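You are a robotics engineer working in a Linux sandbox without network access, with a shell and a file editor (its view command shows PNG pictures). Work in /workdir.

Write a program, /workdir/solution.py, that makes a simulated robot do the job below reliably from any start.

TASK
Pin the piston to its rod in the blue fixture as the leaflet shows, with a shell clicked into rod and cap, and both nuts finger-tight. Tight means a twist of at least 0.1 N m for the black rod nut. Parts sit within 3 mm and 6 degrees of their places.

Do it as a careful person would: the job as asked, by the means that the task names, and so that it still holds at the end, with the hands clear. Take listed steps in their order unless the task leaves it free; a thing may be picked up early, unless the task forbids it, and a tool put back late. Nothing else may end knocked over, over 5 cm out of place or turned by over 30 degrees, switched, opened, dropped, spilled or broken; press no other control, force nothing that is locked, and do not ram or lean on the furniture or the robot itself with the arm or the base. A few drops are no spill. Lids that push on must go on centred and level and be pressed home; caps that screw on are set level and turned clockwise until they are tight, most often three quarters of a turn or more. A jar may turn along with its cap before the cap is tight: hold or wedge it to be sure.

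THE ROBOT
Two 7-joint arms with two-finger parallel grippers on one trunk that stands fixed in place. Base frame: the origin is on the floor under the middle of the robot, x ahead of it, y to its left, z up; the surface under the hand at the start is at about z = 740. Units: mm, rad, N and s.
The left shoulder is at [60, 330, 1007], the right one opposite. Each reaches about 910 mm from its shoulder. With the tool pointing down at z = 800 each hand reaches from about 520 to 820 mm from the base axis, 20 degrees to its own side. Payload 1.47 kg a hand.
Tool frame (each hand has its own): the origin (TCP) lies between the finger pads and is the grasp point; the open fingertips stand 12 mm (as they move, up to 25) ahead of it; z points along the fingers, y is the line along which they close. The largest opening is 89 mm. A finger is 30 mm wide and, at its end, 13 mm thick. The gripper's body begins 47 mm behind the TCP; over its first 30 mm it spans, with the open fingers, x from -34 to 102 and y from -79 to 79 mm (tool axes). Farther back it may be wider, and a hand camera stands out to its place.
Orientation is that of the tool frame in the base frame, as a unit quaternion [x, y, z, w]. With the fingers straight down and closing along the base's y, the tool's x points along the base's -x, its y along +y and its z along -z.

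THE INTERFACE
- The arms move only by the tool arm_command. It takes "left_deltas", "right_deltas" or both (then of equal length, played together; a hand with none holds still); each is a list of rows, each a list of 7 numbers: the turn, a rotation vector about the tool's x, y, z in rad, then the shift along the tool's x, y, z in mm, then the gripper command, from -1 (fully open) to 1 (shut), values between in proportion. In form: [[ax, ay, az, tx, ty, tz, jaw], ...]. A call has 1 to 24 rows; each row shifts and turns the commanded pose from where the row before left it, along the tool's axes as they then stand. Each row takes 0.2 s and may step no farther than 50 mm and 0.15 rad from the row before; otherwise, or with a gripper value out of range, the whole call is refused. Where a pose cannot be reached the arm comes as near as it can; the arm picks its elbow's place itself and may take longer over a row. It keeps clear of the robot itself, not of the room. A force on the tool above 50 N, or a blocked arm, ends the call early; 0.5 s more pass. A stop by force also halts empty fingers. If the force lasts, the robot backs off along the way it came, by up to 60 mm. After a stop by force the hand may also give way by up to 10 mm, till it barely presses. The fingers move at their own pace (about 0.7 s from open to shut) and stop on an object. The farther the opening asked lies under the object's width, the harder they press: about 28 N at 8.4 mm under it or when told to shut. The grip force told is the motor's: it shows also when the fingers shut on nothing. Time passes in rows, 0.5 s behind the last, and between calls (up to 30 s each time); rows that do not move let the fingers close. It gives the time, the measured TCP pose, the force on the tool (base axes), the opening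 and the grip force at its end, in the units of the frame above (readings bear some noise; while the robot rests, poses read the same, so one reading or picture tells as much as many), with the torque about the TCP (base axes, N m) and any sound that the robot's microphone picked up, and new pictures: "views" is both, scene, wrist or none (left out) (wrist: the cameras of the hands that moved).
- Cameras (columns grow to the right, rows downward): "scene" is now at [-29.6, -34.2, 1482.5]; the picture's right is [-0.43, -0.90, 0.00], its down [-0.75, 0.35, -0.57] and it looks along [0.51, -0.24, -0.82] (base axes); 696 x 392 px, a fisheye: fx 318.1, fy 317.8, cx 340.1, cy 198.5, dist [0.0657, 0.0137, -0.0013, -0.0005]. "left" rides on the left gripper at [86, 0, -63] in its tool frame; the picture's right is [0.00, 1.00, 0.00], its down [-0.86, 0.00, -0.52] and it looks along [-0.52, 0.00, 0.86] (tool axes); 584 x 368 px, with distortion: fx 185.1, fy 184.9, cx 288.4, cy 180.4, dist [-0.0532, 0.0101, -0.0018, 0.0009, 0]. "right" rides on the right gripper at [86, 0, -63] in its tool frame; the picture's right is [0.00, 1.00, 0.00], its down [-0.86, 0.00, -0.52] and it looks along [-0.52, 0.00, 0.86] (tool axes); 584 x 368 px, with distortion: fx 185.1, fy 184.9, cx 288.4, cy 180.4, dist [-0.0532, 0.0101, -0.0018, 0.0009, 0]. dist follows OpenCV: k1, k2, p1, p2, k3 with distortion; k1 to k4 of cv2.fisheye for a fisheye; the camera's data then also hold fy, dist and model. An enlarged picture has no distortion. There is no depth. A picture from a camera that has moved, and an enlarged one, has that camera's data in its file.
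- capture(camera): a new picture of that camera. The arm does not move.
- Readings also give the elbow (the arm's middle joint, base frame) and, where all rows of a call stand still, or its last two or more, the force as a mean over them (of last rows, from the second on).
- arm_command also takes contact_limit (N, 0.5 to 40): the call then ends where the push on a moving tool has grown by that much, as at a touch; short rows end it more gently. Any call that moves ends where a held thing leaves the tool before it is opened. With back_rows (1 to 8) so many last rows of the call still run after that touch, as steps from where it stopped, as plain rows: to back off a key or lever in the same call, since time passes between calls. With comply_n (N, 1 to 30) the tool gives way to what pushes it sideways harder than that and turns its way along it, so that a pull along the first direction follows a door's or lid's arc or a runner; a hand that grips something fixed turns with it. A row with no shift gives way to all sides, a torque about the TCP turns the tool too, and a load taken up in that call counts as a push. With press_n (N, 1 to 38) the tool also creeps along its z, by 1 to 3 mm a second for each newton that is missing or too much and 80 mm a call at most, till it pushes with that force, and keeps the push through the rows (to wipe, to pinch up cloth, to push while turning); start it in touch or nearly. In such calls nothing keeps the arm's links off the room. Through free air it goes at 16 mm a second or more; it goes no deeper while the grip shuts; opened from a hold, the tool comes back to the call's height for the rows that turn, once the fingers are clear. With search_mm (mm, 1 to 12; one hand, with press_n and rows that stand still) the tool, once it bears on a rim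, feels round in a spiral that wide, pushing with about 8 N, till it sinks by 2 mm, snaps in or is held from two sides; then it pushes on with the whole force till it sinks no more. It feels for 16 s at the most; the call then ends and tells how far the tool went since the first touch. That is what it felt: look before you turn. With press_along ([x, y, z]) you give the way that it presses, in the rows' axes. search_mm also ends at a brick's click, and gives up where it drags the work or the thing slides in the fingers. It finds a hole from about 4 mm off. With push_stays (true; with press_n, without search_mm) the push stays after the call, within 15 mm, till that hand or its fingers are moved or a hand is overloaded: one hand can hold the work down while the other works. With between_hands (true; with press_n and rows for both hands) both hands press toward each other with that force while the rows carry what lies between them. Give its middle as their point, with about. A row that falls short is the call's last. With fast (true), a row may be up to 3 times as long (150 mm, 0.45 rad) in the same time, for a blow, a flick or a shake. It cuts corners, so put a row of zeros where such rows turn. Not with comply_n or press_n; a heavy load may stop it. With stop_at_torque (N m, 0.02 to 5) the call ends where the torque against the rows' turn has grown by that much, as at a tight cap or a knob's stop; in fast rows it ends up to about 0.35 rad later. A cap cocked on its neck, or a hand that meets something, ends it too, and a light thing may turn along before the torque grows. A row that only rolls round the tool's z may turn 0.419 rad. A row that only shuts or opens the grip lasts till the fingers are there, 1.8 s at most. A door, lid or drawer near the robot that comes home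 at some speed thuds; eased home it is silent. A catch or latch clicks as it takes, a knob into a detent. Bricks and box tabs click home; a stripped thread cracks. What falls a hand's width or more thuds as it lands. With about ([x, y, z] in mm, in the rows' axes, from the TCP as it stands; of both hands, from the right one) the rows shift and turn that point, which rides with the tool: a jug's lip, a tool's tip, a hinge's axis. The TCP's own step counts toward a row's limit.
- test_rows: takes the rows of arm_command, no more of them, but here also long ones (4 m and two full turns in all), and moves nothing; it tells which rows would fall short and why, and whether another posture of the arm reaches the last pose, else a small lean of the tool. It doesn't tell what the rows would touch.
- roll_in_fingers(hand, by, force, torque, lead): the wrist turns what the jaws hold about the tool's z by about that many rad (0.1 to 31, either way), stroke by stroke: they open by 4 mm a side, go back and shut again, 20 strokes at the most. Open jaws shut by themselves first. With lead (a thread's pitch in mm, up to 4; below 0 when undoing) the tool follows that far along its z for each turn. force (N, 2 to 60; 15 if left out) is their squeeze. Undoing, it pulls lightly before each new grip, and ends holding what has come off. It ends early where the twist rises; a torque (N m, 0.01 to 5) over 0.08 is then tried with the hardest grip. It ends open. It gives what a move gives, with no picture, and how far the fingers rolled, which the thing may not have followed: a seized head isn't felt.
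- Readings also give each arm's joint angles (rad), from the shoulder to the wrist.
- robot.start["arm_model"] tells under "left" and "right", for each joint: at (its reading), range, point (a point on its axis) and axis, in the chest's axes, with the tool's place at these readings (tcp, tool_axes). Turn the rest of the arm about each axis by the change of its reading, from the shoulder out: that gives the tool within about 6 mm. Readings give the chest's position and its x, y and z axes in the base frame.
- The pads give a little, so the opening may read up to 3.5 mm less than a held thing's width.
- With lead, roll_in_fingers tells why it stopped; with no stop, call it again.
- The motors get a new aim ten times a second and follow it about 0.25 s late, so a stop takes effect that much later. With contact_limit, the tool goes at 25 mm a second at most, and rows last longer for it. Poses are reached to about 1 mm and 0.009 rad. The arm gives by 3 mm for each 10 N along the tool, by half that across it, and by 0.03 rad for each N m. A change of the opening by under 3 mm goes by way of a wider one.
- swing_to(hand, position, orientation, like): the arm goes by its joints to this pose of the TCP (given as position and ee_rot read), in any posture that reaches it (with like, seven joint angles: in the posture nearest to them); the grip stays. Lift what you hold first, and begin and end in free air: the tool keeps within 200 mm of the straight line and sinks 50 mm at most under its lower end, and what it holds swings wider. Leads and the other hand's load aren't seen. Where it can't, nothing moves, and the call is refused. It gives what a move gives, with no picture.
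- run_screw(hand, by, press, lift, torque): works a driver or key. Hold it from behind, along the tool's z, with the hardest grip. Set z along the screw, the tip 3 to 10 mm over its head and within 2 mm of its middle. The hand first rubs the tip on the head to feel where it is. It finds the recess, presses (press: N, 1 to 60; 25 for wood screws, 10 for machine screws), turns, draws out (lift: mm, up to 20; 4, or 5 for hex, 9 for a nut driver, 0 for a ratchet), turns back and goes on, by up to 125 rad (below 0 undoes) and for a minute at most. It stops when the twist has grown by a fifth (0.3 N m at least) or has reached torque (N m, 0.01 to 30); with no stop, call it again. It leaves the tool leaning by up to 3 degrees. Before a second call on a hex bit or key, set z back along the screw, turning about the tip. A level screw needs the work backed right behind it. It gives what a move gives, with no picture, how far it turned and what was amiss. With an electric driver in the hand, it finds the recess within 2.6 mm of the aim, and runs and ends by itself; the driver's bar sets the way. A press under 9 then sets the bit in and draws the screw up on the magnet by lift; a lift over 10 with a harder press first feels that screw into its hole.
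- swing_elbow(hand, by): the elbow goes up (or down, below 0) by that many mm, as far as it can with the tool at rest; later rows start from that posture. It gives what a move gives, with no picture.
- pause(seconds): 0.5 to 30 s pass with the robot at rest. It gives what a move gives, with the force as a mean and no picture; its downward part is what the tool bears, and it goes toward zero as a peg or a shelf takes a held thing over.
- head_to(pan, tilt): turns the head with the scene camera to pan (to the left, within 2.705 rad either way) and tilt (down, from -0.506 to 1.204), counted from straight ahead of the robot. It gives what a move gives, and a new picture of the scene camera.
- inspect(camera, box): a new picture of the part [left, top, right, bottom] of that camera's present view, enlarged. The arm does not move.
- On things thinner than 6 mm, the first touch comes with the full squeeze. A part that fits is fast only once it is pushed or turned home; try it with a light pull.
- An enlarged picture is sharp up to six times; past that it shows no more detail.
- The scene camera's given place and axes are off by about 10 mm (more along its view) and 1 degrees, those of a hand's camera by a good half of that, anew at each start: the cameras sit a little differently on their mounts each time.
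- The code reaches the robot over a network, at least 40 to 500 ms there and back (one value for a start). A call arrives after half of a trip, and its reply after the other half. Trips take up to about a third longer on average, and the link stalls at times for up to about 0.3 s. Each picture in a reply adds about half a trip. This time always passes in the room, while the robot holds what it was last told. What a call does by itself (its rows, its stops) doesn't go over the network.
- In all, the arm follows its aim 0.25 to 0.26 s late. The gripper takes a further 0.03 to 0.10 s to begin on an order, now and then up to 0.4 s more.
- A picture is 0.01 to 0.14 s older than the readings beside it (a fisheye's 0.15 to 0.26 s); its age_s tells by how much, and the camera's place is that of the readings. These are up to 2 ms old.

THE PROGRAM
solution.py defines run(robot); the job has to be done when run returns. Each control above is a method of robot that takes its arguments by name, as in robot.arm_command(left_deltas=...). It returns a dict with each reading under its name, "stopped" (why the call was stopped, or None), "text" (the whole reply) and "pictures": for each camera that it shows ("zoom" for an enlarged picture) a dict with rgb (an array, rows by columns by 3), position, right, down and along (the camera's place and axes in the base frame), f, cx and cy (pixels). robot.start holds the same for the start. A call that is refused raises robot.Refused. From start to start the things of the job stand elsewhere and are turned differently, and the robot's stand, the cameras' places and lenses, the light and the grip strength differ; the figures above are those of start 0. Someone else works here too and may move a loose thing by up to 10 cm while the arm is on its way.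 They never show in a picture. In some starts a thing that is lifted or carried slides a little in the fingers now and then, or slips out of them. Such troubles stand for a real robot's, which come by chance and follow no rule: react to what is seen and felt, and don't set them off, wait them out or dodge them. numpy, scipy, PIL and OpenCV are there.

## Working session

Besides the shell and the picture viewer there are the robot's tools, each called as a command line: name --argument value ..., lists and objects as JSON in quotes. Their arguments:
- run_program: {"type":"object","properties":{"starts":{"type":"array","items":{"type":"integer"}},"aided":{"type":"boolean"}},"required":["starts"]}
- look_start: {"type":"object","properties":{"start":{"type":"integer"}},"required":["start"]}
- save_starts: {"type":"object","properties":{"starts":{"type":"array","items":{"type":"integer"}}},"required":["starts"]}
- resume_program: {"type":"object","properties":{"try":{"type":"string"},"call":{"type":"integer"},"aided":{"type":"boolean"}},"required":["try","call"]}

Start 0 reads:
time: 0.0
left_position: [387.4, -57.7, 1058.1]
left_ee_rot: [0.0, 1.0, 0.0, 0.0]
left_force: [0.6, 0.4, -0.8]
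left_torque: [0.01, 0.0, 0.01]
left_finger_gap: 88.9
left_gripper_force: 0.0
left_joint angles: [0.75, 0.098, 0.127, 1.663, -0.012, 1.381, -2.262]
left_elbow: [112.7, 269.1, 1295.2]
right_position: [310.7, -343.1, 1072.1]
right_ee_rot: [0.0, 1.0, 0.0, 0.0]
right_force: [0.4, -0.4, -0.3]
right_torque: [0.02, 0.0, -0.04]
right_finger_gap: 88.8
right_gripper_force: 0.0
right_joint angles: [-1.152, -1.072, 0.579, 2.34, 0.511, 1.766, 2.402]
right_elbow: [-9.8, -101.9, 1186.5]
chest position: [0.1, 0.2, 1006.9]
chest axes: [[1.0, 0.0004, 0.0], [-0.0004, 1.0, 0.0], [0.0, 0.0, 1.0]]
head pan, tilt: [-0.442, 0.97]
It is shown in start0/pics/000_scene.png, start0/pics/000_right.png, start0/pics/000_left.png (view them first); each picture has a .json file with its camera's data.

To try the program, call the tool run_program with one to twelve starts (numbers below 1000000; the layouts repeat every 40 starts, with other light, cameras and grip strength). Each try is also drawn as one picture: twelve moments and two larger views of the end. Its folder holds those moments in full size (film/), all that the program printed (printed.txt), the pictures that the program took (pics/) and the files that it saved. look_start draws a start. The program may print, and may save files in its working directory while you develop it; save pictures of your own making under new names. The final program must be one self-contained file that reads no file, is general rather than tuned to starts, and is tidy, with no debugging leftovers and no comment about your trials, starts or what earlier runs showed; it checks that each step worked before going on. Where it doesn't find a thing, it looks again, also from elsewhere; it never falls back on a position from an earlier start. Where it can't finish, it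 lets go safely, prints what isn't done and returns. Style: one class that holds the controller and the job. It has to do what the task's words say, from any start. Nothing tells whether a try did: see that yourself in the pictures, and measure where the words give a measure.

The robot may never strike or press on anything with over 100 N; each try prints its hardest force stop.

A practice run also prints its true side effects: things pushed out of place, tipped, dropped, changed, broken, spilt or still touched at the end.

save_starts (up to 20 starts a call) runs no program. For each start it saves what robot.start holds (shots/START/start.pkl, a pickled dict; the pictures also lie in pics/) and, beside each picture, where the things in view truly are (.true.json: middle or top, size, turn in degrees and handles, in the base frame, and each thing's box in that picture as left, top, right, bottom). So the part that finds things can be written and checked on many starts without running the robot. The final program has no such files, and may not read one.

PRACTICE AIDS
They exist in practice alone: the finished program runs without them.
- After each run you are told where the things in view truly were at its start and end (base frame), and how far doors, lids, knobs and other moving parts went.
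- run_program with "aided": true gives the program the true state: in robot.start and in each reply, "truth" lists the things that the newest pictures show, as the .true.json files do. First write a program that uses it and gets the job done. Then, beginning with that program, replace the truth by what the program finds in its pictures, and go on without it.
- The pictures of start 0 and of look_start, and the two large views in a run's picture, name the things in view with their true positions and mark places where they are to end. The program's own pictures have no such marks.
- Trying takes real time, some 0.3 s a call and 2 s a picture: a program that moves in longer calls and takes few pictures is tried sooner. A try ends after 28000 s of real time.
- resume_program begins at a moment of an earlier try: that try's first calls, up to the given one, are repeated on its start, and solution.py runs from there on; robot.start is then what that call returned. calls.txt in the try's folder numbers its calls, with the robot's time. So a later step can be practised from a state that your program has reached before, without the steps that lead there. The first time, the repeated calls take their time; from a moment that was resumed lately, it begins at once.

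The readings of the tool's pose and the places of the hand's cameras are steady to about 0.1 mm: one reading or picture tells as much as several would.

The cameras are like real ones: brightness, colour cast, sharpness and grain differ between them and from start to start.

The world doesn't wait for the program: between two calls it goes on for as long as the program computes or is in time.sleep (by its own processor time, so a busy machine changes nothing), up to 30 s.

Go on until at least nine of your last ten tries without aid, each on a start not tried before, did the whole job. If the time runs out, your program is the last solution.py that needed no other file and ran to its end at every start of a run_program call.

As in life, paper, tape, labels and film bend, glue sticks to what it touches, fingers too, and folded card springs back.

```bash
cd /workdir; ls -laR . | head -50; nproc; free -g; python3 -c "import numpy, scipy, cv2, PIL; print(numpy.__version__, scipy.__version__, cv2.__version__, PIL.__version__)"; python3 --version
```

```text
.:
total 16
drwxr-xr-x  4 agent agent 4096 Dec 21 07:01 .
drwxr-xr-x 22 root  root  4096 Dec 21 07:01 ..
drwxr-xr-x  2 agent agent 4096 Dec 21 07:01 pics
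drwxr-xr-x  3 agent agent 4096 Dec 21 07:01 start0

./pics:
total 8
drwxr-xr-x 2 agent agent 4096 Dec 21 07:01 .
drwxr-xr-x 4 agent agent 4096 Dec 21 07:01 ..

./start0:
total 12
drwxr-xr-x 3 agent agent 4096 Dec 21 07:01 .
drwxr-xr-x 4 agent agent 4096 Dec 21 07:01 ..
drwxr-xr-x 2 agent agent 4096 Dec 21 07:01 pics

./start0/pics:
total 948
drwxr-xr-x 2 agent agent   4096 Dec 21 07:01 .
drwxr-xr-x 3 agent agent   4096 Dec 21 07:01 ..
-rw-r--r-- 1 agent agent    271 Jan  1  1970 000_left.json
-rw-r--r-- 1 agent agent 300756 Jan  1  1970 000_left.png
-rw-r--r-- 1 agent agent    273 Jan  1  1970 000_right.json
-rw-r--r-- 1 agent agent 275096 Jan  1  1970 000_right.png
-rw-r--r-- 1 agent agent    273 Jan  1  1970 000_scene.json
-rw-r--r-- 1 agent agent 365785 Jan  1  1970 000_scene.png
2
               total        used        free      shared  buff/cache   available
Mem:               3           0           3           0           0           3
Swap:              0           0           0
2.3.5 1.16.1 4.12.0 12.3.0
Python 3.13.15
```

View /workdir/start0/pics/000_scene.png

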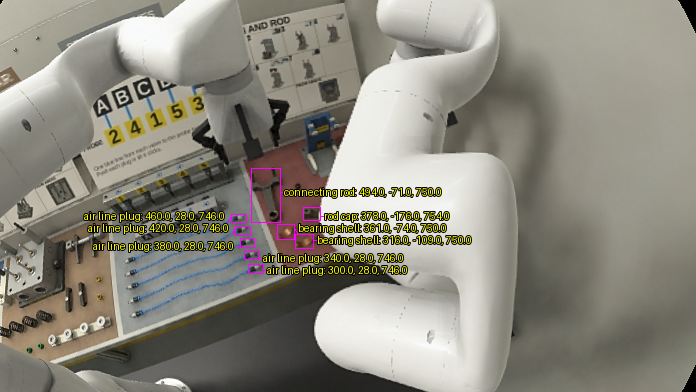

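View /workdir/start0/pics/000_right.png

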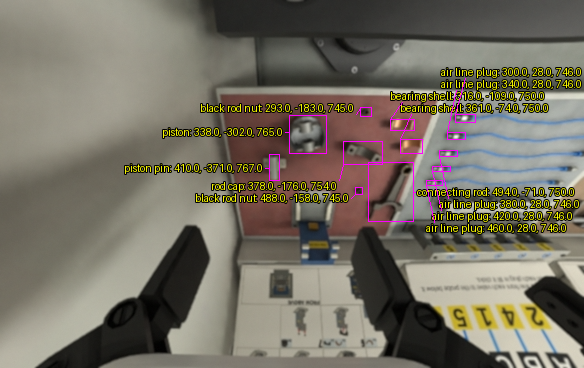

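View /workdir/start0/pics/000_left.png

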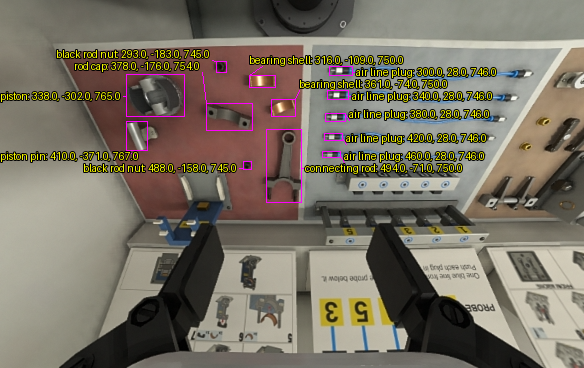

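save_starts --starts '[0,1,2,3,4,5,6,7,8,9,10,11,12,13,14,15,16,17,18,19]'

```text
shots/0: start.pkl, pics/000_scene.true.json, pics/000_right.true.json, pics/000_left.true.json
shots/1: start.pkl, pics/000_scene.true.json, pics/000_right.true.json, pics/000_left.true.json
shots/2: start.pkl, pics/000_scene.true.json, pics/000_right.true.json, pics/000_left.true.json
shots/3: start.pkl, pics/000_scene.true.json, pics/000_right.true.json, pics/000_left.true.json
shots/4: start.pkl, pics/000_scene.true.json, pics/000_right.true.json, pics/000_left.true.json
shots/5: start.pkl, pics/000_scene.true.json, pics/000_right.true.json, pics/000_left.true.json
shots/6: start.pkl, pics/000_scene.true.json, pics/000_right.true.json, pics/000_left.true.json
shots/7: start.pkl, pics/000_scene.true.json, pics/000_right.true.json, pics/000_left.true.json
shots/8: start.pkl, pics/000_scene.true.json, pics/000_right.true.json, pics/000_left.true.json
shots/9: start.pkl, pics/000_scene.true.json, pics/000_right.true.json, pics/000_left.true.json
shots/10: start.pkl, pics/000_scene.true.json, pics/000_right.true.json, pics/000_left.true.json
shots/11: start.pkl, pics/000_scene.true.json, pics/000_right.true.json, pics/000_left.true.json
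shots/12: start.pkl, pics/000_scene.true.json, pics/000_right.true.json, pics/000_left.true.json
shots/13: start.pkl, pics/000_scene.true.json, pics/000_right.true.json, pics/000_left.true.json
shots/14: start.pkl, pics/000_scene.true.json, pics/000_right.true.json, pics/000_left.true.json
shots/15: start.pkl, pics/000_scene.true.json, pics/000_right.true.json, pics/000_left.true.json
shots/16: start.pkl, pics/000_scene.true.json, pics/000_right.true.json, pics/000_left.true.json
shots/17: start.pkl, pics/000_scene.true.json, pics/000_right.true.json, pics/000_left.true.json
shots/18: start.pkl, pics/000_scene.true.json, pics/000_right.true.json, pics/000_left.true.json
shots/19: start.pkl, pics/000_scene.true.json, pics/000_right.true.json, pics/000_left.true.json
```

```bash
cd /workdir; cat start0/pics/*.json; ls -R shots | head -40
```

```text
{"position": [301.4, -57.8, 1121.9], "right": [0.0001, 1.0, 0.0006], "down": [0.8551, -0.0004, 0.5184], "along": [0.5184, 0.0005, -0.8551], "f": 185.1, "cx": 288.4, "cy": 180.4, "fy": 184.9, "dist": [-0.0532, 0.0101, -0.0018, 0.0009, 0], "model": "radial", "age_s": 0.04}{"position": [224.3, -342.4, 1134.1], "right": [0.0003, 1.0, 0.0008], "down": [0.8551, -0.0006, 0.5185], "along": [0.5185, 0.0005, -0.8551], "f": 185.1, "cx": 288.4, "cy": 180.4, "fy": 184.9, "dist": [-0.0532, 0.0101, -0.0018, 0.0009, 0], "model": "radial", "age_s": 0.033}{"position": [-29.6, -34.2, 1482.5], "right": [-0.4274, -0.904, 0.0], "down": [-0.7455, 0.3525, -0.5656], "along": [0.5113, -0.2418, -0.8247], "f": 318.1, "cx": 340.1, "cy": 198.5, "fy": 317.8, "dist": [0.0657, 0.0137, -0.0013, -0.0005], "model": "fisheye", "age_s": 0.205}shots:
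0
1
10
11
12
13
14
15
16
17
18
19
2
3
4
5
6
7
8
9

shots/0:
pics
start.pkl

shots/0/pics:
000_left.json
000_left.png
000_left.true.json
000_right.json
000_right.png
000_right.true.json
000_scene.json
000_scene.png
000_scene.true.json

shots/1:
pics
start.pkl
```

save_starts --starts '[20,21,22,23,24,25,26,27,28,29,30,31,32,33,34,35,36,37,38,39]'

```text
shots/20: start.pkl, pics/000_scene.true.json, pics/000_right.true.json, pics/000_left.true.json
shots/21: start.pkl, pics/000_scene.true.json, pics/000_right.true.json, pics/000_left.true.json
shots/22: start.pkl, pics/000_scene.true.json, pics/000_right.true.json, pics/000_left.true.json
shots/23: start.pkl, pics/000_scene.true.json, pics/000_right.true.json, pics/000_left.true.json
shots/24: start.pkl, pics/000_scene.true.json, pics/000_right.true.json, pics/000_left.true.json
shots/25: start.pkl, pics/000_scene.true.json, pics/000_right.true.json, pics/000_left.true.json
shots/26: start.pkl, pics/000_scene.true.json, pics/000_right.true.json, pics/000_left.true.json
shots/27: start.pkl, pics/000_scene.true.json, pics/000_right.true.json, pics/000_left.true.json
shots/28: start.pkl, pics/000_scene.true.json, pics/000_right.true.json, pics/000_left.true.json
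shots/29: start.pkl, pics/000_scene.true.json, pics/000_right.true.json, pics/000_left.true.json
shots/30: start.pkl, pics/000_scene.true.json, pics/000_right.true.json, pics/000_left.true.json
shots/31: start.pkl, pics/000_scene.true.json, pics/000_right.true.json, pics/000_left.true.json
shots/32: start.pkl, pics/000_scene.true.json, pics/000_right.true.json, pics/000_left.true.json
shots/33: start.pkl, pics/000_scene.true.json, pics/000_right.true.json, pics/000_left.true.json
shots/34: start.pkl, pics/000_scene.true.json, pics/000_right.true.json, pics/000_left.true.json
shots/35: start.pkl, pics/000_scene.true.json, pics/000_right.true.json, pics/000_left.true.json
shots/36: start.pkl, pics/000_scene.true.json, pics/000_right.true.json, pics/000_left.true.json
shots/37: start.pkl, pics/000_scene.true.json, pics/000_right.true.json, pics/000_left.true.json
shots/38: start.pkl, pics/000_scene.true.json, pics/000_right.true.json, pics/000_left.true.json
shots/39: start.pkl, pics/000_scene.true.json, pics/000_right.true.json, pics/000_left.true.json
```

```bash
cd /workdir; for f in shots/0/pics/*.true.json; do echo $f; cat $f; echo; done; python3 -c "
import pickle
d=pickle.load(open('shots/0/start.pkl','rb'))
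for k,v in d.items():
    if k=='pictures':
        for c,p in v.items(): print(c,{a:(b if a!='rgb' else b.shape) for a,b in p.items()})
    else: print(k,repr(v))
"
```

```text
shots/0/pics/000_left.true.json
{"time_s": 0.0, "things": [{"name": "piston", "centre": [338.0, -302.0, 765.0], "size": [72.0, 72.0, 50.0], "yaw": -79.0, "tilt": 0, "foot_top_z": [740.0, 790.0], "box": [126, 74, 184, 116]}, {"name": "connecting rod", "centre": [494.0, -71.0, 750.0], "size": [80.0, 20.0, 177.0], "yaw": -96.0, "tilt": 90, "foot_top_z": [740.0, 760.0], "box": [266, 129, 301, 202]}, {"name": "piston pin", "centre": [410.0, -371.0, 767.0], "size": [18.0, 18.0, 56.0], "yaw": -90.0, "tilt": 90, "foot_top_z": [758.0, 776.0], "box": [126, 121, 147, 150]}, {"name": "rod cap", "centre": [378.0, -176.0, 754.0], "size": [80.0, 20.0, 29.0], "yaw": 71.0, "tilt": 0, "foot_top_z": [740.0, 769.0], "box": [206, 103, 252, 130]}, {"name": "bearing shell", "centre": [361.0, -74.0, 750.0], "size": [43.0, 17.0, 21.0], "yaw": -72.0, "tilt": 0, "foot_top_z": [740.0, 761.0], "box": [271, 99, 295, 116]}, {"name": "bearing shell", "centre": [316.0, -109.0, 750.0], "size": [43.0, 17.0, 21.0], "yaw": -90.0, "tilt": 0, "foot_top_z": [740.0, 761.0], "box": [249, 75, 275, 87]}, {"name": "black rod nut", "centre": [293.0, -183.0, 745.0], "size": [17.0, 17.0, 11.0], "yaw": -175.0, "tilt": 0, "foot_top_z": [740.0, 751.0], "box": [216, 61, 226, 72]}, {"name": "black rod nut", "centre": [488.0, -158.0, 745.0], "size": [17.0, 17.0, 11.0], "yaw": -92.0, "tilt": 0, "foot_top_z": [740.0, 751.0], "box": [243, 161, 251, 169]}, {"name": "air line plug", "centre": [380.0, 28.0, 746.0], "size": [13.0, 15.0, 38.0], "yaw": 90.0, "tilt": 90, "foot_top_z": [740.0, 753.0], "box": [325, 113, 345, 121]}, {"name": "air line plug", "centre":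 [420.0, 28.0, 746.0], "size": [13.0, 15.0, 38.0], "yaw": 90.0, "tilt": 90, "foot_top_z": [740.0, 753.0], "box": [324, 133, 342, 140]}, {"name": "air line plug", "centre": [340.0, 28.0, 746.0], "size": [13.0, 15.0, 38.0], "yaw": 90.0, "tilt": 90, "foot_top_z": [740.0, 753.0], "box": [327, 90, 348, 99]}, {"name": "air line plug", "centre": [460.0, 28.0, 746.0], "size": [13.0, 15.0, 38.0], "yaw": 90.0, "tilt": 90, "foot_top_z": [740.0, 753.0], "box": [322, 151, 340, 157]}, {"name": "air line plug", "centre": [300.0, 28.0, 746.0], "size": [13.0, 15.0, 38.0], "yaw": 90.0, "tilt": 90, "foot_top_z": [740.0, 753.0], "box": [329, 66, 352, 75]}]}
shots/0/pics/000_right.true.json
{"time_s": 0.0, "things": [{"name": "piston", "centre": [338.0, -302.0, 765.0], "size": [72.0, 72.0, 50.0], "yaw": -79.0, "tilt": 0, "foot_top_z": [740.0, 790.0], "box": [289, 115, 326, 153]}, {"name": "connecting rod", "centre": [494.0, -71.0, 750.0], "size": [80.0, 20.0, 177.0], "yaw": -96.0, "tilt": 90, "foot_top_z": [740.0, 760.0], "box": [368, 162, 413, 221]}, {"name": "piston pin", "centre": [410.0, -371.0, 767.0], "size": [18.0, 18.0, 56.0], "yaw": -90.0, "tilt": 90, "foot_top_z": [758.0, 776.0], "box": [269, 154, 279, 180]}, {"name": "rod cap", "centre": [378.0, -176.0, 754.0], "size": [80.0, 20.0, 29.0], "yaw": 71.0, "tilt": 0, "foot_top_z": [740.0, 769.0], "box": [343, 141, 382, 164]}, {"name": "bearing shell", "centre": [361.0, -74.0, 750.0], "size": [43.0, 17.0, 21.0], "yaw": -72.0, "tilt": 0, "foot_top_z": [740.0, 761.0], "box": [400, 139, 422, 153]}, {"name": "bearing shell", "centre": [316.0, -109.0, 750.0], "size": [43.0, 17.0, 21.0], "yaw": -90.0, "tilt": 0, "foot_top_z": [740.0, 761.0], "box": [390, 119, 414, 130]}, {"name": "black rod nut", "centre": [293.0, -183.0, 745.0], "size": [17.0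, 17.0, 11.0], "yaw": -175.0, "tilt": 0, "foot_top_z": [740.0, 751.0], "box": [360, 107, 371, 116]}, {"name": "black rod nut", "centre": [488.0, -158.0, 745.0], "size": [17.0, 17.0, 11.0], "yaw": -92.0, "tilt": 0, "foot_top_z": [740.0, 751.0], "box": [355, 187, 362, 194]}, {"name": "air line plug", "centre": [380.0, 28.0, 746.0], "size": [13.0, 15.0, 38.0], "yaw": 90.0, "tilt": 90, "foot_top_z": [740.0, 753.0], "box": [439, 150, 457, 156]}, {"name": "air line plug", "centre": [420.0, 28.0, 746.0], "size": [13.0, 15.0, 38.0], "yaw": 90.0, "tilt": 90, "foot_top_z": [740.0, 753.0], "box": [432, 166, 450, 171]}, {"name": "air line plug", "centre": [340.0, 28.0, 746.0], "size": [13.0, 15.0, 38.0], "yaw": 90.0, "tilt": 90, "foot_top_z": [740.0, 753.0], "box": [447, 132, 465, 139]}, {"name": "air line plug", "centre": [460.0, 28.0, 746.0], "size": [13.0, 15.0, 38.0], "yaw": 90.0, "tilt": 90, "foot_top_z": [740.0, 753.0], "box": [426, 180, 442, 185]}, {"name": "air line plug", "centre": [300.0, 28.0, 746.0], "size": [13.0, 15.0, 38.0], "yaw": 90.0, "tilt": 90, "foot_top_z": [740.0, 753.0], "box": [455, 114, 475, 122]}]}
shots/0/pics/000_scene.true.json
{"time_s": 0.0, "things": [{"name": "piston", "centre": [338.0, -302.0, 765.0], "size": [72.0, 72.0, 50.0], "yaw": -79.0, "tilt": 0, "foot_top_z": [740.0, 790.0]}, {"name": "connecting rod", "centre": [494.0, -71.0, 750.0], "size": [80.0, 20.0, 177.0], "yaw": -96.0, "tilt": 90, "foot_top_z": [740.0, 760.0], "box": [251, 168, 280, 222]}, {"name": "piston pin", "centre": [410.0, -371.0, 767.0], "size": [18.0, 18.0, 56.0], "yaw": -90.0, "tilt": 90, "foot_top_z": [758.0, 776.0]}, {"name": "rod cap", "centre": [378.0, -176.0, 754.0], "size": [80.0, 20.0, 29.0], "yaw": 71.0, "tilt": 0, "foot_top_z": [740.0, 769.0], "box": [303, 207, 320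, 220]}, {"name": "bearing shell", "centre": [361.0, -74.0, 750.0], "size": [43.0, 17.0, 21.0], "yaw": -72.0, "tilt": 0, "foot_top_z": [740.0, 761.0], "box": [277, 224, 294, 239]}, {"name": "bearing shell", "centre": [316.0, -109.0, 750.0], "size": [43.0, 17.0, 21.0], "yaw": -90.0, "tilt": 0, "foot_top_z": [740.0, 761.0], "box": [295, 234, 313, 248]}, {"name": "black rod nut", "centre": [293.0, -183.0, 745.0], "size": [17.0, 17.0, 11.0], "yaw": -175.0, "tilt": 0, "foot_top_z": [740.0, 751.0]}, {"name": "black rod nut", "centre": [488.0, -158.0, 745.0], "size": [17.0, 17.0, 11.0], "yaw": -92.0, "tilt": 0, "foot_top_z": [740.0, 751.0]}, {"name": "air line plug", "centre": [380.0, 28.0, 746.0], "size": [13.0, 15.0, 38.0], "yaw": 90.0, "tilt": 90, "foot_top_z": [740.0, 753.0], "box": [240, 238, 254, 247]}, {"name": "air line plug", "centre": [420.0, 28.0, 746.0], "size": [13.0, 15.0, 38.0], "yaw": 90.0, "tilt": 90, "foot_top_z": [740.0, 753.0], "box": [235, 226, 250, 235]}, {"name": "air line plug", "centre": [340.0, 28.0, 746.0], "size": [13.0, 15.0, 38.0], "yaw": 90.0, "tilt": 90, "foot_top_z": [740.0, 753.0], "box": [244, 251, 259, 259]}, {"name": "air line plug", "centre": [460.0, 28.0, 746.0], "size": [13.0, 15.0, 38.0], "yaw": 90.0, "tilt": 90, "foot_top_z": [740.0, 753.0], "box": [231, 214, 246, 222]}, {"name": "air line plug", "centre": [300.0, 28.0, 746.0], "size": [13.0, 15.0, 38.0], "yaw": 90.0, "tilt": 90, "foot_top_z": [740.0, 753.0], "box": [248, 264, 263, 273]}]}
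stopped None
text 'time: 0.0\nleft_position: [387.4, -57.7, 1058.1]\nleft_ee_rot: [0.0, 1.0, 0.0, 0.0]\nleft_force: [0.6, 0.4, -0.8]\nleft_torque: [0.01, 0.0, 0.01]\nleft_finger_gap: 88.9\nleft_gripper_force: 0.0\nleft_joint angles: [0.75, 0.098, 0.127, 1.663, -0.012, 1.381, -2.262]\nleft_elbow: [112.7, 269.1, 1295.2]\nright_position: [310.7, -343.1, 1072.1]\nright_ee_rot: [0.0, 1.0, 0.0, 0.0]\nright_force: [0.4, -0.4, -0.3]\nright_torque: [0.02, 0.0, -0.04]\nright_finger_gap: 88.8\nright_gripper_force: 0.0\nright_joint angles: [-1.152, -1.072, 0.579, 2.34, 0.511, 1.766, 2.402]\nright_elbow: [-9.8, -101.9, 1186.5]\nchest position: [0.1, 0.2, 1006.9]\nchest axes: [[1.0, 0.0004, 0.0], [-0.0004, 1.0, 0.0], [0.0, 0.0, 1.0]]\nhead pan, tilt: [-0.442, 0.97]'
time 0.0
left_position [387.4, -57.7, 1058.1]
left_ee_rot [0.0, 1.0, 0.0, 0.0]
left_force [0.6, 0.4, -0.8]
left_torque [0.01, 0.0, 0.01]
left_finger_gap 88.9
left_gripper_force 0.0
left_joint angles [0.75, 0.098, 0.127, 1.663, -0.012, 1.381, -2.262]
left_elbow [112.7, 269.1, 1295.2]
right_position [310.7, -343.1, 1072.1]
right_ee_rot [0.0, 1.0, 0.0, 0.0]
right_force [0.4, -0.4, -0.3]
right_torque [0.02, 0.0, -0.04]
right_finger_gap 88.8
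right_gripper_force 0.0
right_joint angles [-1.152, -1.072, 0.579, 2.34, 0.511, 1.766, 2.402]
right_elbow [-9.8, -101.9, 1186.5]
chest position [0.1, 0.2, 1006.9]
chest axes [[1.0, 0.0004, 0.0], [-0.0004, 1.0, 0.0], [0.0, 0.0, 1.0]]
head pan, tilt [-0.442, 0.97]
scene {'position': array([ -29.6,  -34.2, 1482.5]), 'right': array([-0.4274, -0.904 ,  0.    ]), 'down': array([-0.7455,  0.3525, -0.5656]), 'along': array([ 0.5113, -0.2418, -0.8247]), 'f': 318.1, 'cx': 340.1, 'cy': 198.5, 'fy': 317.8, 'dist': array([ 0.0657,  0.0137, -0.0013, -0.0005]), 'model': 'fisheye', 'age_s': 0.205, 'rgb': (392, 696, 3)}
right {'position': array([ 224.3, -342.4, 1134.1]), 'right': array([3.e-04, 1.e+00, 8.e-04]), 'down': array([ 8.551e-01, -6.000e-04,  5.185e-01]), 'along': array([ 5.185e-01,  5.000e-04, -8.551e-01]), 'f': 185.1, 'cx': 288.4, 'cy': 180.4, 'fy': 184.9, 'dist': array([-0.0532,  0.0101, -0.0018,  0.0009,  0.    ]), 'model': 'radial', 'age_s': 0.033, 'rgb': (368, 584, 3)}
left {'position': array([ 301.4,  -57.8, 1121.9]), 'right': array([1.e-04, 1.e+00, 6.e-04]), 'down': array([ 8.551e-01, -4.000e-04,  5.184e-01]), 'along': array([ 5.184e-01,  5.000e-04, -8.551e-01]), 'f': 185.1, 'cx': 288.4, 'cy': 180.4, 'fy': 184.9, 'dist': array([-0.0532,  0.0101, -0.0018,  0.0009,  0.    ]), 'model': 'radial', 'age_s': 0.04, 'rgb': (368, 584, 3)}
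arm_model {'left': {'at': [0.74997, 0.09756, 0.12758, 1.6633, -0.01257, 1.38143, -2.26195], 'range': [[-3.05433, 3.05433], [-2.02458, 2.05949], [-3.05433, 3.05433], [-0.05236, 3.15905], [-3.05433, 3.05433], [-1.65806, 3.10669], [-3.05433, 3.05433]], 'point': [[60.0, 330.0, 0.0], [60.0, 330.0, 0.0], [80.9, 310.5, 291.6], [114.3, 270.3, 286.5], [338.8, 0.6, 298.2], [338.8, 0.6, 298.2], [387.3, -58.0, 201.2]], 'axis': [[0.0, 0.0, -1.0], [0.6817, 0.7317, 0.0], [-0.0713, 0.0664, -0.9952], [0.7687, 0.6395, -0.0124], [-0.6263, 0.7565, 0.1883], [0.7703, 0.6377, -0.0001], [0.0, 0.0001, 1.0]], 'slides': [False, False, False, False, False, False, False], 'tcp': [387.3, -58.0, 51.4], 'tool_axes': [[-1.0, -0.0003, 0.0], [-0.0003, 1.0, -0.0001], [0.0, -0.0001, -1.0]]}, 'right': {'at': [-1.15227, -1.07163, 0.5791, 2.33996, 0.51191, 1.76697, 2.40122], 'range': [[-3.05433, 3.05433], [-2.02458, 2.05949], [-3.05433, 3.05433], [-0.05236, 3.15905], [-3.05433, 3.05433], [-1.65806, 3.10669], [-3.05433, 3.05433]], 'point': [[60.0, -330.0, 0.0], [60.0, -330.0, 0.0], [-44.5, -95.0, 140.3], [-9.7, -102.5, 178.9], [254.2, -292.1, 311.9], [254.2, -292.1, 311.9], [310.4, -343.3, 214.9]], 'axis': [[0.0, 0.0, 1.0], [0.9137, 0.4063, 0.0], [-0.3567, 0.8022, 0.4787], [0.6583, 0.5795, -0.4804], [0.7244, -0.6613, 0.1949], [0.6742, 0.7385, 0.0001], [0.0001, 0.0001, -1.0]], 'slides': [False, False, False, False, False, False, False], 'tcp': [310.4, -343.3, 65.1], 'tool_axes': [[-1.0, -0.0004, -0.0001], [-0.0004, 1.0, 0.0001], [0.0001, 0.0001, -1.0]]}}
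```

```bash
cd /workdir; cat > /workdir/lay.py <<'E'
import json,pickle
for s in range(40):
    T={}
    for c in ['left','right','scene']:
        for t in json.load(open(f'shots/{s}/pics/000_{c}.true.json'))['things']:
            T[(t['name'],tuple(t['centre']))]=t
    d=pickle.load(open(f'shots/{s}/start.pkl','rb'))
    print(s,'L',d['left_position'],'R',d['right_position'],d['head pan, tilt'],d['chest position'])
    print('    ',' | '.join(f"{t['name'].split()[-1]} {t['centre'][0]:.0f},{t['centre'][1]:.0f},{t['centre'][2]:.0f} y{t['yaw']:.0f}" for k,t in sorted(T.items()) if 'plug' not in t['name']))
E
python3 lay.py
```

```text
0 L [387.4, -57.7, 1058.1] R [310.7, -343.1, 1072.1] [-0.442, 0.97] [0.1, 0.2, 1006.9]
     shell 316,-109,750 y-90 | shell 361,-74,750 y-72 | nut 293,-183,745 y-175 | nut 488,-158,745 y-92 | rod 494,-71,750 y-96 | piston 338,-302,765 y-79 | pin 410,-371,767 y-90 | cap 378,-176,754 y71
1 L [388.6, -47.2, 1088.2] R [335.6, -415.4, 1125.8] [-0.559, 1.002] [0.2, 0.1, 1007.2]
     shell 333,-150,750 y-102 | shell 346,-76,750 y-122 | nut 333,-430,745 y-74 | nut 486,-186,745 y41 | rod 484,-70,750 y-76 | piston 396,-254,765 y171 | pin 410,-371,767 y-90 | cap 617,-192,754 y164
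2 L [318.0, -40.4, 1152.0] R [263.1, -380.8, 1112.9] [-0.028, 0.834] [0.1, 0.1, 1007.0]
     shell 372,-105,750 y-91 | shell 392,-321,750 y-92 | nut 355,-480,745 y67 | nut 446,-80,745 y-129 | rod 594,-173,750 y-100 | piston 503,-314,765 y179 | pin 460,-421,767 y-90 | cap 424,-170,754 y101
3 L [318.5, -36.1, 1142.9] R [406.7, -455.1, 1048.3] [-0.637, 0.986] [0.0, -0.1, 1007.0]
     shell 380,-156,750 y-108 | shell 381,-273,750 y-95 | nut 330,-258,745 y-8 | nut 371,-393,745 y122 | rod 572,-133,750 y-118 | piston 457,-323,765 y52 | pin 460,-422,767 y-90 | cap 441,-211,754 y-98
4 L [462.6, -9.5, 1050.9] R [333.4, -416.9, 1148.3] [-0.888, 0.89] [0.1, 0.1, 1007.2]
     chart 777,197,953 y-90 | shell 342,-102,750 y-73 | shell 362,-166,750 y-100 | nut 348,-230,745 y108 | nut 418,-246,745 y-45 | rod 541,-144,750 y-87 | piston 299,-342,765 y-149 | leaflet 774,-251,953 y-90 | pin 410,-372,767 y-90 | cap 472,-47,754 y-169
5 L [391.5, -9.1, 1113.2] R [369.7, -415.6, 1152.0] [-0.316, 0.956] [0.1, -0.1, 1007.2]
     shell 293,-82,750 y-95 | shell 335,-217,750 y-73 | nut 413,-41,745 y-41 | nut 564,-393,745 y30 | rod 543,-102,750 y-97 | piston 413,-285,765 y-169 | pin 410,-372,767 y-90 | cap 397,-157,754 y-115
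6 L [391.6, 0.9, 1126.5] R [332.4, -364.4, 1152.2] [-0.367, 0.857] [-0.2, -0.0, 1007.0]
     shell 415,-302,750 y-58 | shell 497,-146,750 y-115 | nut 427,-434,745 y50 | nut 440,-361,745 y125 | rod 677,-97,750 y-72 | piston 554,-239,765 y45 | pin 510,-371,767 y-90 | cap 496,-64,754 y-117
7 L [319.4, -27.3, 1152.1] R [394.9, -415.3, 1078.0] [-0.757, 0.963] [0.0, 0.0, 1006.9]
     shell 429,-207,750 y-114 | shell 433,-32,750 y-92 | nut 447,-130,745 y94 | nut 565,-343,745 y-159 | rod 624,-89,750 y-69 | piston 412,-385,765 y167 | pin 510,-372,767 y-90 | cap 514,-240,754 y127
8 L [462.1, -26.8, 1083.1] R [325.7, -454.5, 1131.7] [-0.665, 0.908] [0.0, -0.1, 1007.0]
     chart 827,147,953 y-90 | shell 358,-118,750 y-119 | shell 386,-229,750 y-90 | nut 451,-124,745 y23 | nut 475,-491,745 y-99 | rod 615,-126,750 y-70 | piston 469,-302,765 y-167 | pin 460,-422,767 y-90 | cap 513,-227,754 y3
9 L [388.5, -48.8, 1055.3] R [407.9, -428.2, 1147.6] [-0.36, 1.122] [-0.2, 0.0, 1007.1]
     shell 407,-231,750 y-95 | shell 435,-95,750 y-83 | nut 496,-115,745 y-52 | nut 604,-83,745 y-164 | rod 680,-186,750 y-83 | piston 528,-307,765 y115 | pin 510,-421,767 y-90 | cap 418,-428,754 y121
10 L [390.9, -23.4, 1115.7] R [356.5, -415.1, 1108.2] [-0.372, 0.848] [0.1, -0.2, 1007.0]
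     shell 450,-109,750 y-89 | shell 478,-299,750 y-70 | nut 497,-373,745 y146 | nut 670,-361,745 y89 | rod 727,-109,750 y-88 | piston 527,-210,765 y86 | pin 560,-372,767 y-90 | cap 519,-113,754 y-73
11 L [384.3, -75.7, 1060.0] R [331.5, -437.9, 1133.5] [-0.262, 0.878] [-0.0, -0.0, 1007.0]
     shell 379,-208,750 y-88 | shell 414,-211,750 y-85 | nut 440,-259,745 y-97 | nut 647,-497,745 y-83 | rod 628,-206,750 y-90 | piston 477,-362,765 y173 | pin 510,-472,767 y-90 | cap 629,-110,754 y-38
12 L [462.8, -11.8, 1106.3] R [388.0, -407.4, 1146.4] [-0.874, 0.92] [0.1, -0.1, 1007.0]
     chart 777,197,953 y-90 | shell 296,-44,750 y-96 | shell 377,-283,750 y-127 | nut 360,-141,745 y9 | nut 406,-209,745 y-49 | rod 565,-141,750 y-90 | piston 427,-462,765 y67 | leaflet 779,-245,953 y-90 | pin 410,-372,767 y-90 | cap 389,-50,754 y170
13 L [462.5, -15.8, 1054.4] R [372.7, -415.1, 1152.2] [-0.244, 0.808] [-0.0, 0.1, 1006.9]
     chart 777,197,953 y-90 | shell 320,-84,750 y-83 | shell 339,-161,750 y-116 | nut 335,-353,745 y176 | nut 397,-167,745 y-88 | rod 553,-89,750 y-105 | piston 425,-266,765 y-95 | leaflet 780,-266,953 y-91 | pin 410,-372,767 y-90 | cap 413,-84,754 y112
14 L [385.7, -67.3, 1080.1] R [353.9, -529.2, 1134.5] [-0.56, 0.885] [0.1, 0.1, 1006.9]
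     shell 389,-252,750 y-80 | shell 487,-415,750 y-58 | nut 409,-171,745 y-166 | nut 524,-365,745 y20 | rod 551,-266,750 y-67 | piston 597,-605,765 y80 | pin 460,-522,767 y-90 | cap 436,-414,754 y86
15 L [318.3, -37.0, 1151.9] R [304.0, -431.2, 1114.6] [-0.346, 0.888] [0.0, 0.0, 1007.0]
     shell 411,-321,750 y-114 | shell 468,-194,750 y-87 | nut 405,-267,745 y-7 | nut 591,-537,745 y8 | rod 599,-224,750 y-119 | piston 511,-373,765 y116 | pin 510,-472,767 y-90 | cap 431,-501,754 y-58
16 L [389.4, -41.8, 1098.5] R [250.8, -388.9, 1129.8] [-0.325, 1.042] [0.1, 0.1, 1006.9]
     shell 298,-306,750 y-118 | shell 378,-69,750 y-101 | nut 316,-191,745 y128 | nut 488,-413,745 y66 | rod 520,-93,750 y-69 | piston 315,-410,765 y-108 | pin 410,-371,767 y-90 | cap 411,-258,754 y-124
17 L [391.2, -17.7, 1139.4] R [369.1, -385.9, 1079.3] [-0.323, 0.874] [0.1, -0.0, 1006.9]
     shell 424,-107,750 y-70 | shell 432,-169,750 y-81 | nut 547,-417,745 y151 | nut 699,-384,745 y110 | rod 594,-97,750 y-88 | piston 512,-259,765 y-168 | pin 510,-371,767 y-90 | cap 412,-269,754 y-109
18 L [462.1, -23.1, 1051.5] R [372.3, -354.7, 1101.2] [-0.241, 1.005] [-0.0, -0.1, 1007.1]
     shell 397,-99,750 y-74 | shell 470,-162,750 y-106 | nut 569,-211,745 y-1 | nut 630,-8,745 y98 | rod 651,-114,750 y-75 | piston 512,-283,765 y159 | pin 510,-372,767 y-90 | cap 654,-388,754 y29
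19 L [318.5, -35.2, 1152.1] R [360.2, -417.2, 1120.0] [-0.51, 0.906] [0.2, -0.1, 1006.9]
     shell 386,-274,750 y-98 | shell 499,-226,750 y-89 | nut 380,-197,745 y-33 | nut 581,-306,745 y-45 | rod 633,-177,750 y-78 | piston 408,-509,765 y-120 | pin 510,-472,767 y-90 | cap 473,-145,754 y-148
20 L [462.8, -7.9, 1095.1] R [361.0, -331.5, 1120.5] [-0.454, 1.038] [-0.1, 0.2, 1006.9]
     shell 391,-45,750 y-72 | shell 416,-193,750 y-58 | nut 665,20,745 y-175 | nut 715,-197,745 y82 | rod 677,-77,750 y-107 | piston 507,-236,765 y-75 | pin 510,-372,767 y-90 | cap 455,-103,754 y-109
21 L [385.6, -68.2, 1076.4] R [350.1, -403.2, 1132.9] [-0.372, 0.939] [0.0, -0.1, 1006.9]
     shell 293,-262,750 y-113 | shell 350,-204,750 y-79 | nut 305,-122,745 y-23 | nut 479,-388,745 y-91 | rod 493,-102,750 y-88 | piston 397,-296,765 y39 | pin 410,-371,767 y-90 | cap 471,-182,754 y-178
22 L [390.3, -34.2, 1099.5] R [401.5, -405.7, 1116.4] [-0.18, 1.025] [0.0, -0.0, 1006.9]
     shell 325,-164,750 y-90 | shell 376,-157,750 y-80 | nut 363,-393,745 y144 | nut 613,-197,745 y112 | rod 504,-114,750 y-100 | piston 438,-270,765 y36 | pin 460,-372,767 y-90 | cap 577,2,754 y35
23 L [390.1, -33.1, 1068.6] R [269.6, -376.3, 1054.9] [-0.435, 0.855] [-0.1, -0.1, 1007.1]
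     shell 397,-92,750 y-96 | shell 445,-273,750 y-85 | nut 386,-417,745 y-157 | nut 413,-152,745 y-150 | rod 648,-169,750 y-88 | piston 445,-485,765 y-92 | pin 510,-422,767 y-90 | cap 498,-221,754 y111
24 L [388.9, -46.2, 1048.6] R [283.5, -365.9, 1130.9] [-0.379, 1.164] [0.0, -0.0, 1007.1]
     shell 317,-51,750 y-106 | shell 422,-319,750 y-61 | nut 451,-212,745 y-110 | nut 625,-136,745 y-72 | rod 496,-76,750 y-94 | piston 325,-389,765 y175 | pin 410,-371,767 y-90 | cap 370,-201,754 y-125
25 L [390.1, -35.5, 1068.1] R [312.4, -403.5, 1048.6] [-0.335, 0.881] [0.0, 0.1, 1007.1]
     shell 418,-91,750 y-83 | shell 478,-108,750 y-63 | nut 473,-165,745 y-64 | nut 634,-403,745 y-15 | rod 629,-169,750 y-92 | piston 468,-294,765 y-51 | pin 510,-372,767 y-90 | cap 643,-19,754 y148
26 L [462.8, -10.6, 1078.0] R [375.9, -396.6, 1139.4] [-0.372, 1.009] [-0.1, 0.0, 1007.1]
     shell 435,-163,750 y-120 | shell 492,-62,750 y-90 | nut 521,-111,745 y46 | nut 564,-401,745 y-115 | rod 652,-72,750 y-76 | piston 487,-266,765 y160 | pin 510,-372,767 y-90 | cap 450,-52,754 y-84
27 L [391.5, -3.9, 1135.7] R [290.1, -360.6, 1108.8] [-0.023, 1.023] [-0.1, -0.2, 1007.2]
     shell 381,-135,750 y-101 | shell 421,-65,750 y-95 | nut 441,-381,745 y-74 | nut 543,-448,745 y17 | rod 581,-80,750 y-109 | piston 521,-247,765 y-96 | pin 510,-371,767 y-90 | cap 715,-413,754 y-24
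28 L [391.6, 4.2, 1142.9] R [393.3, -330.4, 1112.3] [-0.454, 0.998] [-0.0, 0.0, 1006.9]
     shell 410,-153,750 y-116 | shell 538,-42,750 y-94 | nut 539,-94,745 y59 | nut 584,-439,745 y100 | rod 671,-83,750 y-107 | piston 539,-215,765 y146 | pin 510,-372,767 y-90 | cap 417,-333,754 y-16
29 L [389.3, -41.2, 1070.6] R [323.6, -425.1, 1135.5] [-0.677, 0.962] [0.0, 0.0, 1007.0]
     shell 403,-199,750 y-77 | shell 412,-114,750 y-83 | nut 466,-215,745 y-59 | nut 626,-462,745 y-65 | rod 663,-202,750 y-110 | piston 521,-329,765 y-174 | pin 510,-422,767 y-90 | cap 492,-144,754 y30
30 L [317.8, -40.8, 1152.1] R [380.4, -544.9, 1107.9] [-0.527, 0.904] [-0.0, -0.0, 1007.1]
     shell 330,-256,750 y-98 | shell 360,-439,750 y-120 | nut 349,-181,745 y65 | nut 685,-338,745 y77 | rod 488,-251,750 y-63 | piston 368,-567,765 y-17 | pin 460,-522,767 y-90 | cap 419,-408,754 y64
31 L [462.0, -24.9, 1082.2] R [319.2, -428.1, 1138.2] [-0.346, 0.859] [-0.1, -0.2, 1007.1]
     shell 428,-119,750 y-120 | shell 524,-273,750 y-65 | nut 377,-129,745 y-65 | nut 567,-459,745 y-87 | rod 657,-209,750 y-91 | piston 483,-196,765 y-176 | pin 510,-422,767 y-90 | cap 667,-108,754 y156
32 L [387.4, -55.7, 1063.9] R [303.0, -428.3, 1080.5] [-0.969, 0.787] [-0.0, -0.0, 1006.9]
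     chart 777,97,953 y-90 | shell 294,-205,750 y-109 | shell 348,-188,750 y-76 | nut 321,-529,745 y-142 | nut 381,-247,745 y-114 | rod 532,-188,750 y-73 | piston 400,-367,765 y-125 | pin 410,-472,767 y-90 | cap 418,-539,754 y-7
33 L [462.7, -12.2, 1059.6] R [323.8, -444.8, 1135.0] [-0.642, 0.934] [-0.1, 0.0, 1006.9]
     chart 827,147,953 y-90 | shell 345,-207,750 y-104 | shell 468,-79,750 y-62 | nut 364,-266,745 y139 | nut 516,-449,745 y-8 | rod 492,-164,750 y-86 | piston 445,-322,765 y-98 | pin 460,-422,767 y-90 | cap 372,-450,754 y-113
34 L [457.6, -68.7, 1045.5] R [377.8, -509.1, 1069.8] [-0.272, 1.009] [-0.2, 0.2, 1007.2]
     shell 417,-200,750 y-98 | shell 470,-226,750 y-81 | nut 405,-296,745 y-73 | nut 507,-176,745 y45 | rod 661,-244,750 y-72 | piston 414,-393,765 y47 | pin 510,-471,767 y-90 | cap 650,-145,754 y-11
35 L [462.7, -15.4, 1105.5] R [440.9, -417.4, 1045.9] [-0.454, 0.908] [0.2, 0.1, 1007.0]
     shell 488,-300,750 y-116 | shell 498,-93,750 y-113 | nut 427,-196,745 y-72 | nut 584,-383,745 y-86 | rod 635,-107,750 y-91 | piston 564,-214,766 y-111 | pin 510,-371,767 y-90 | cap 587,-31,754 y-1
36 L [319.0, -28.6, 1142.0] R [359.6, -348.3, 1151.8] [-0.122, 0.843] [-0.0, -0.1, 1007.0]
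     shell 495,-174,750 y-81 | shell 547,-135,750 y-104 | nut 615,-320,745 y151 | rod 692,-105,750 y-112 | piston 514,-272,765 y37 | pin 560,-372,767 y-90 | cap 524,-51,754 y79
37 L [391.2, 17.0, 1135.3] R [377.7, -377.5, 1106.1] [-0.286, 0.857] [-0.2, -0.1, 1007.1]
     shell 410,-152,750 y-86 | shell 515,-44,750 y-85 | nut 692,-406,745 y-81 | nut 709,-80,745 y-3 | rod 645,-157,750 y-96 | piston 485,-283,765 y-103 | pin 510,-372,767 y-90 | cap 497,-161,754 y58
38 L [391.4, -19.1, 1148.7] R [274.1, -373.1, 1121.9] [-0.688, 0.885] [-0.1, 0.1, 1007.1]
     shell 453,-111,750 y-96 | shell 530,-303,750 y-115 | nut 468,-266,745 y161 | nut 479,-329,745 y166 | rod 662,-100,750 y-109 | piston 461,-433,765 y84 | pin 560,-372,767 y-90 | cap 452,-16,754 y-176
39 L [462.2, -23.9, 1078.1] R [341.7, -410.5, 1142.1] [-0.682, 0.93] [0.0, -0.1, 1006.9]
     chart 827,147,953 y-90 | shell 369,-170,750 y-83 | shell 397,-95,750 y-73 | nut 399,-360,745 y65 | nut 581,-464,745 y54 | rod 557,-134,750 y-79 | piston 468,-268,765 y-21 | pin 460,-421,767 y-90 | cap 342,-321,754 y115
```

look_start --start 1

```text
time: 0.0
left_position: [388.6, -47.2, 1088.2]
left_ee_rot: [0.0, 1.0, 0.0, 0.0]
left_force: [-0.4, -0.3, 0.1]
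left_torque: [0.0, -0.01, 0.04]
left_finger_gap: 88.8
left_gripper_force: 0.1
left_joint angles: [0.85, 0.08, 0.005, 1.6, 0.0, 1.463, -2.286]
left_elbow: [110.1, 273.2, 1295.2]
right_position: [335.6, -415.4, 1125.8]
right_ee_rot: [0.0, 1.0, 0.0, 0.0]
right_force: [-0.3, 0.0, 0.4]
right_torque: [0.05, 0.02, 0.02]
right_finger_gap: 88.5
right_gripper_force: 0.0
right_joint angles: [-1.1, -0.737, 0.476, 2.114, 0.316, 1.7, 2.447]
right_elbow: [7.5, -174.6, 1255.1]
chest position: [0.2, 0.1, 1007.2]
chest axes: [[1.0, 0.0004, 0.0], [-0.0004, 1.0, 0.0], [0.0, 0.0, 1.0]]
head pan, tilt: [-0.559, 1.002]
pictures: runs/003_start1/pics/000_scene.png, runs/003_start1/pics/000_right.png, runs/003_start1/pics/000_left.png
```

View /workdir/runs/003_start1/pics/000_scene.png

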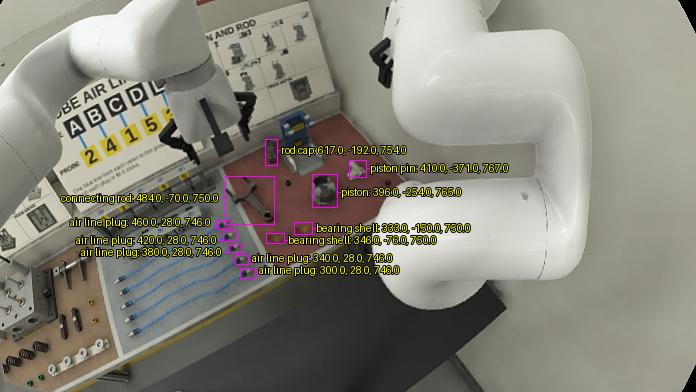

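View /workdir/runs/003_start1/pics/000_left.png

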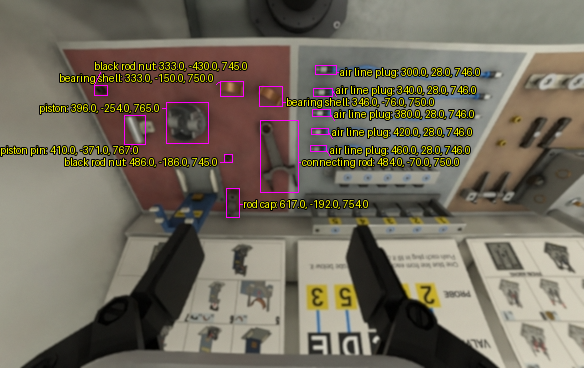

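```bash
cd /workdir; python3 -c "
from PIL import Image
ims=[Image.open(f'shots/{s}/pics/000_scene.png') for s in range(2,14)]
W=Image.new('RGB',(696*3,392*4))
for i,m in enumerate(ims): W.paste(m,((i%3)*696,(i//3)*392))
W.save('pics/m1.png')
"
```

```text
(no output)
```

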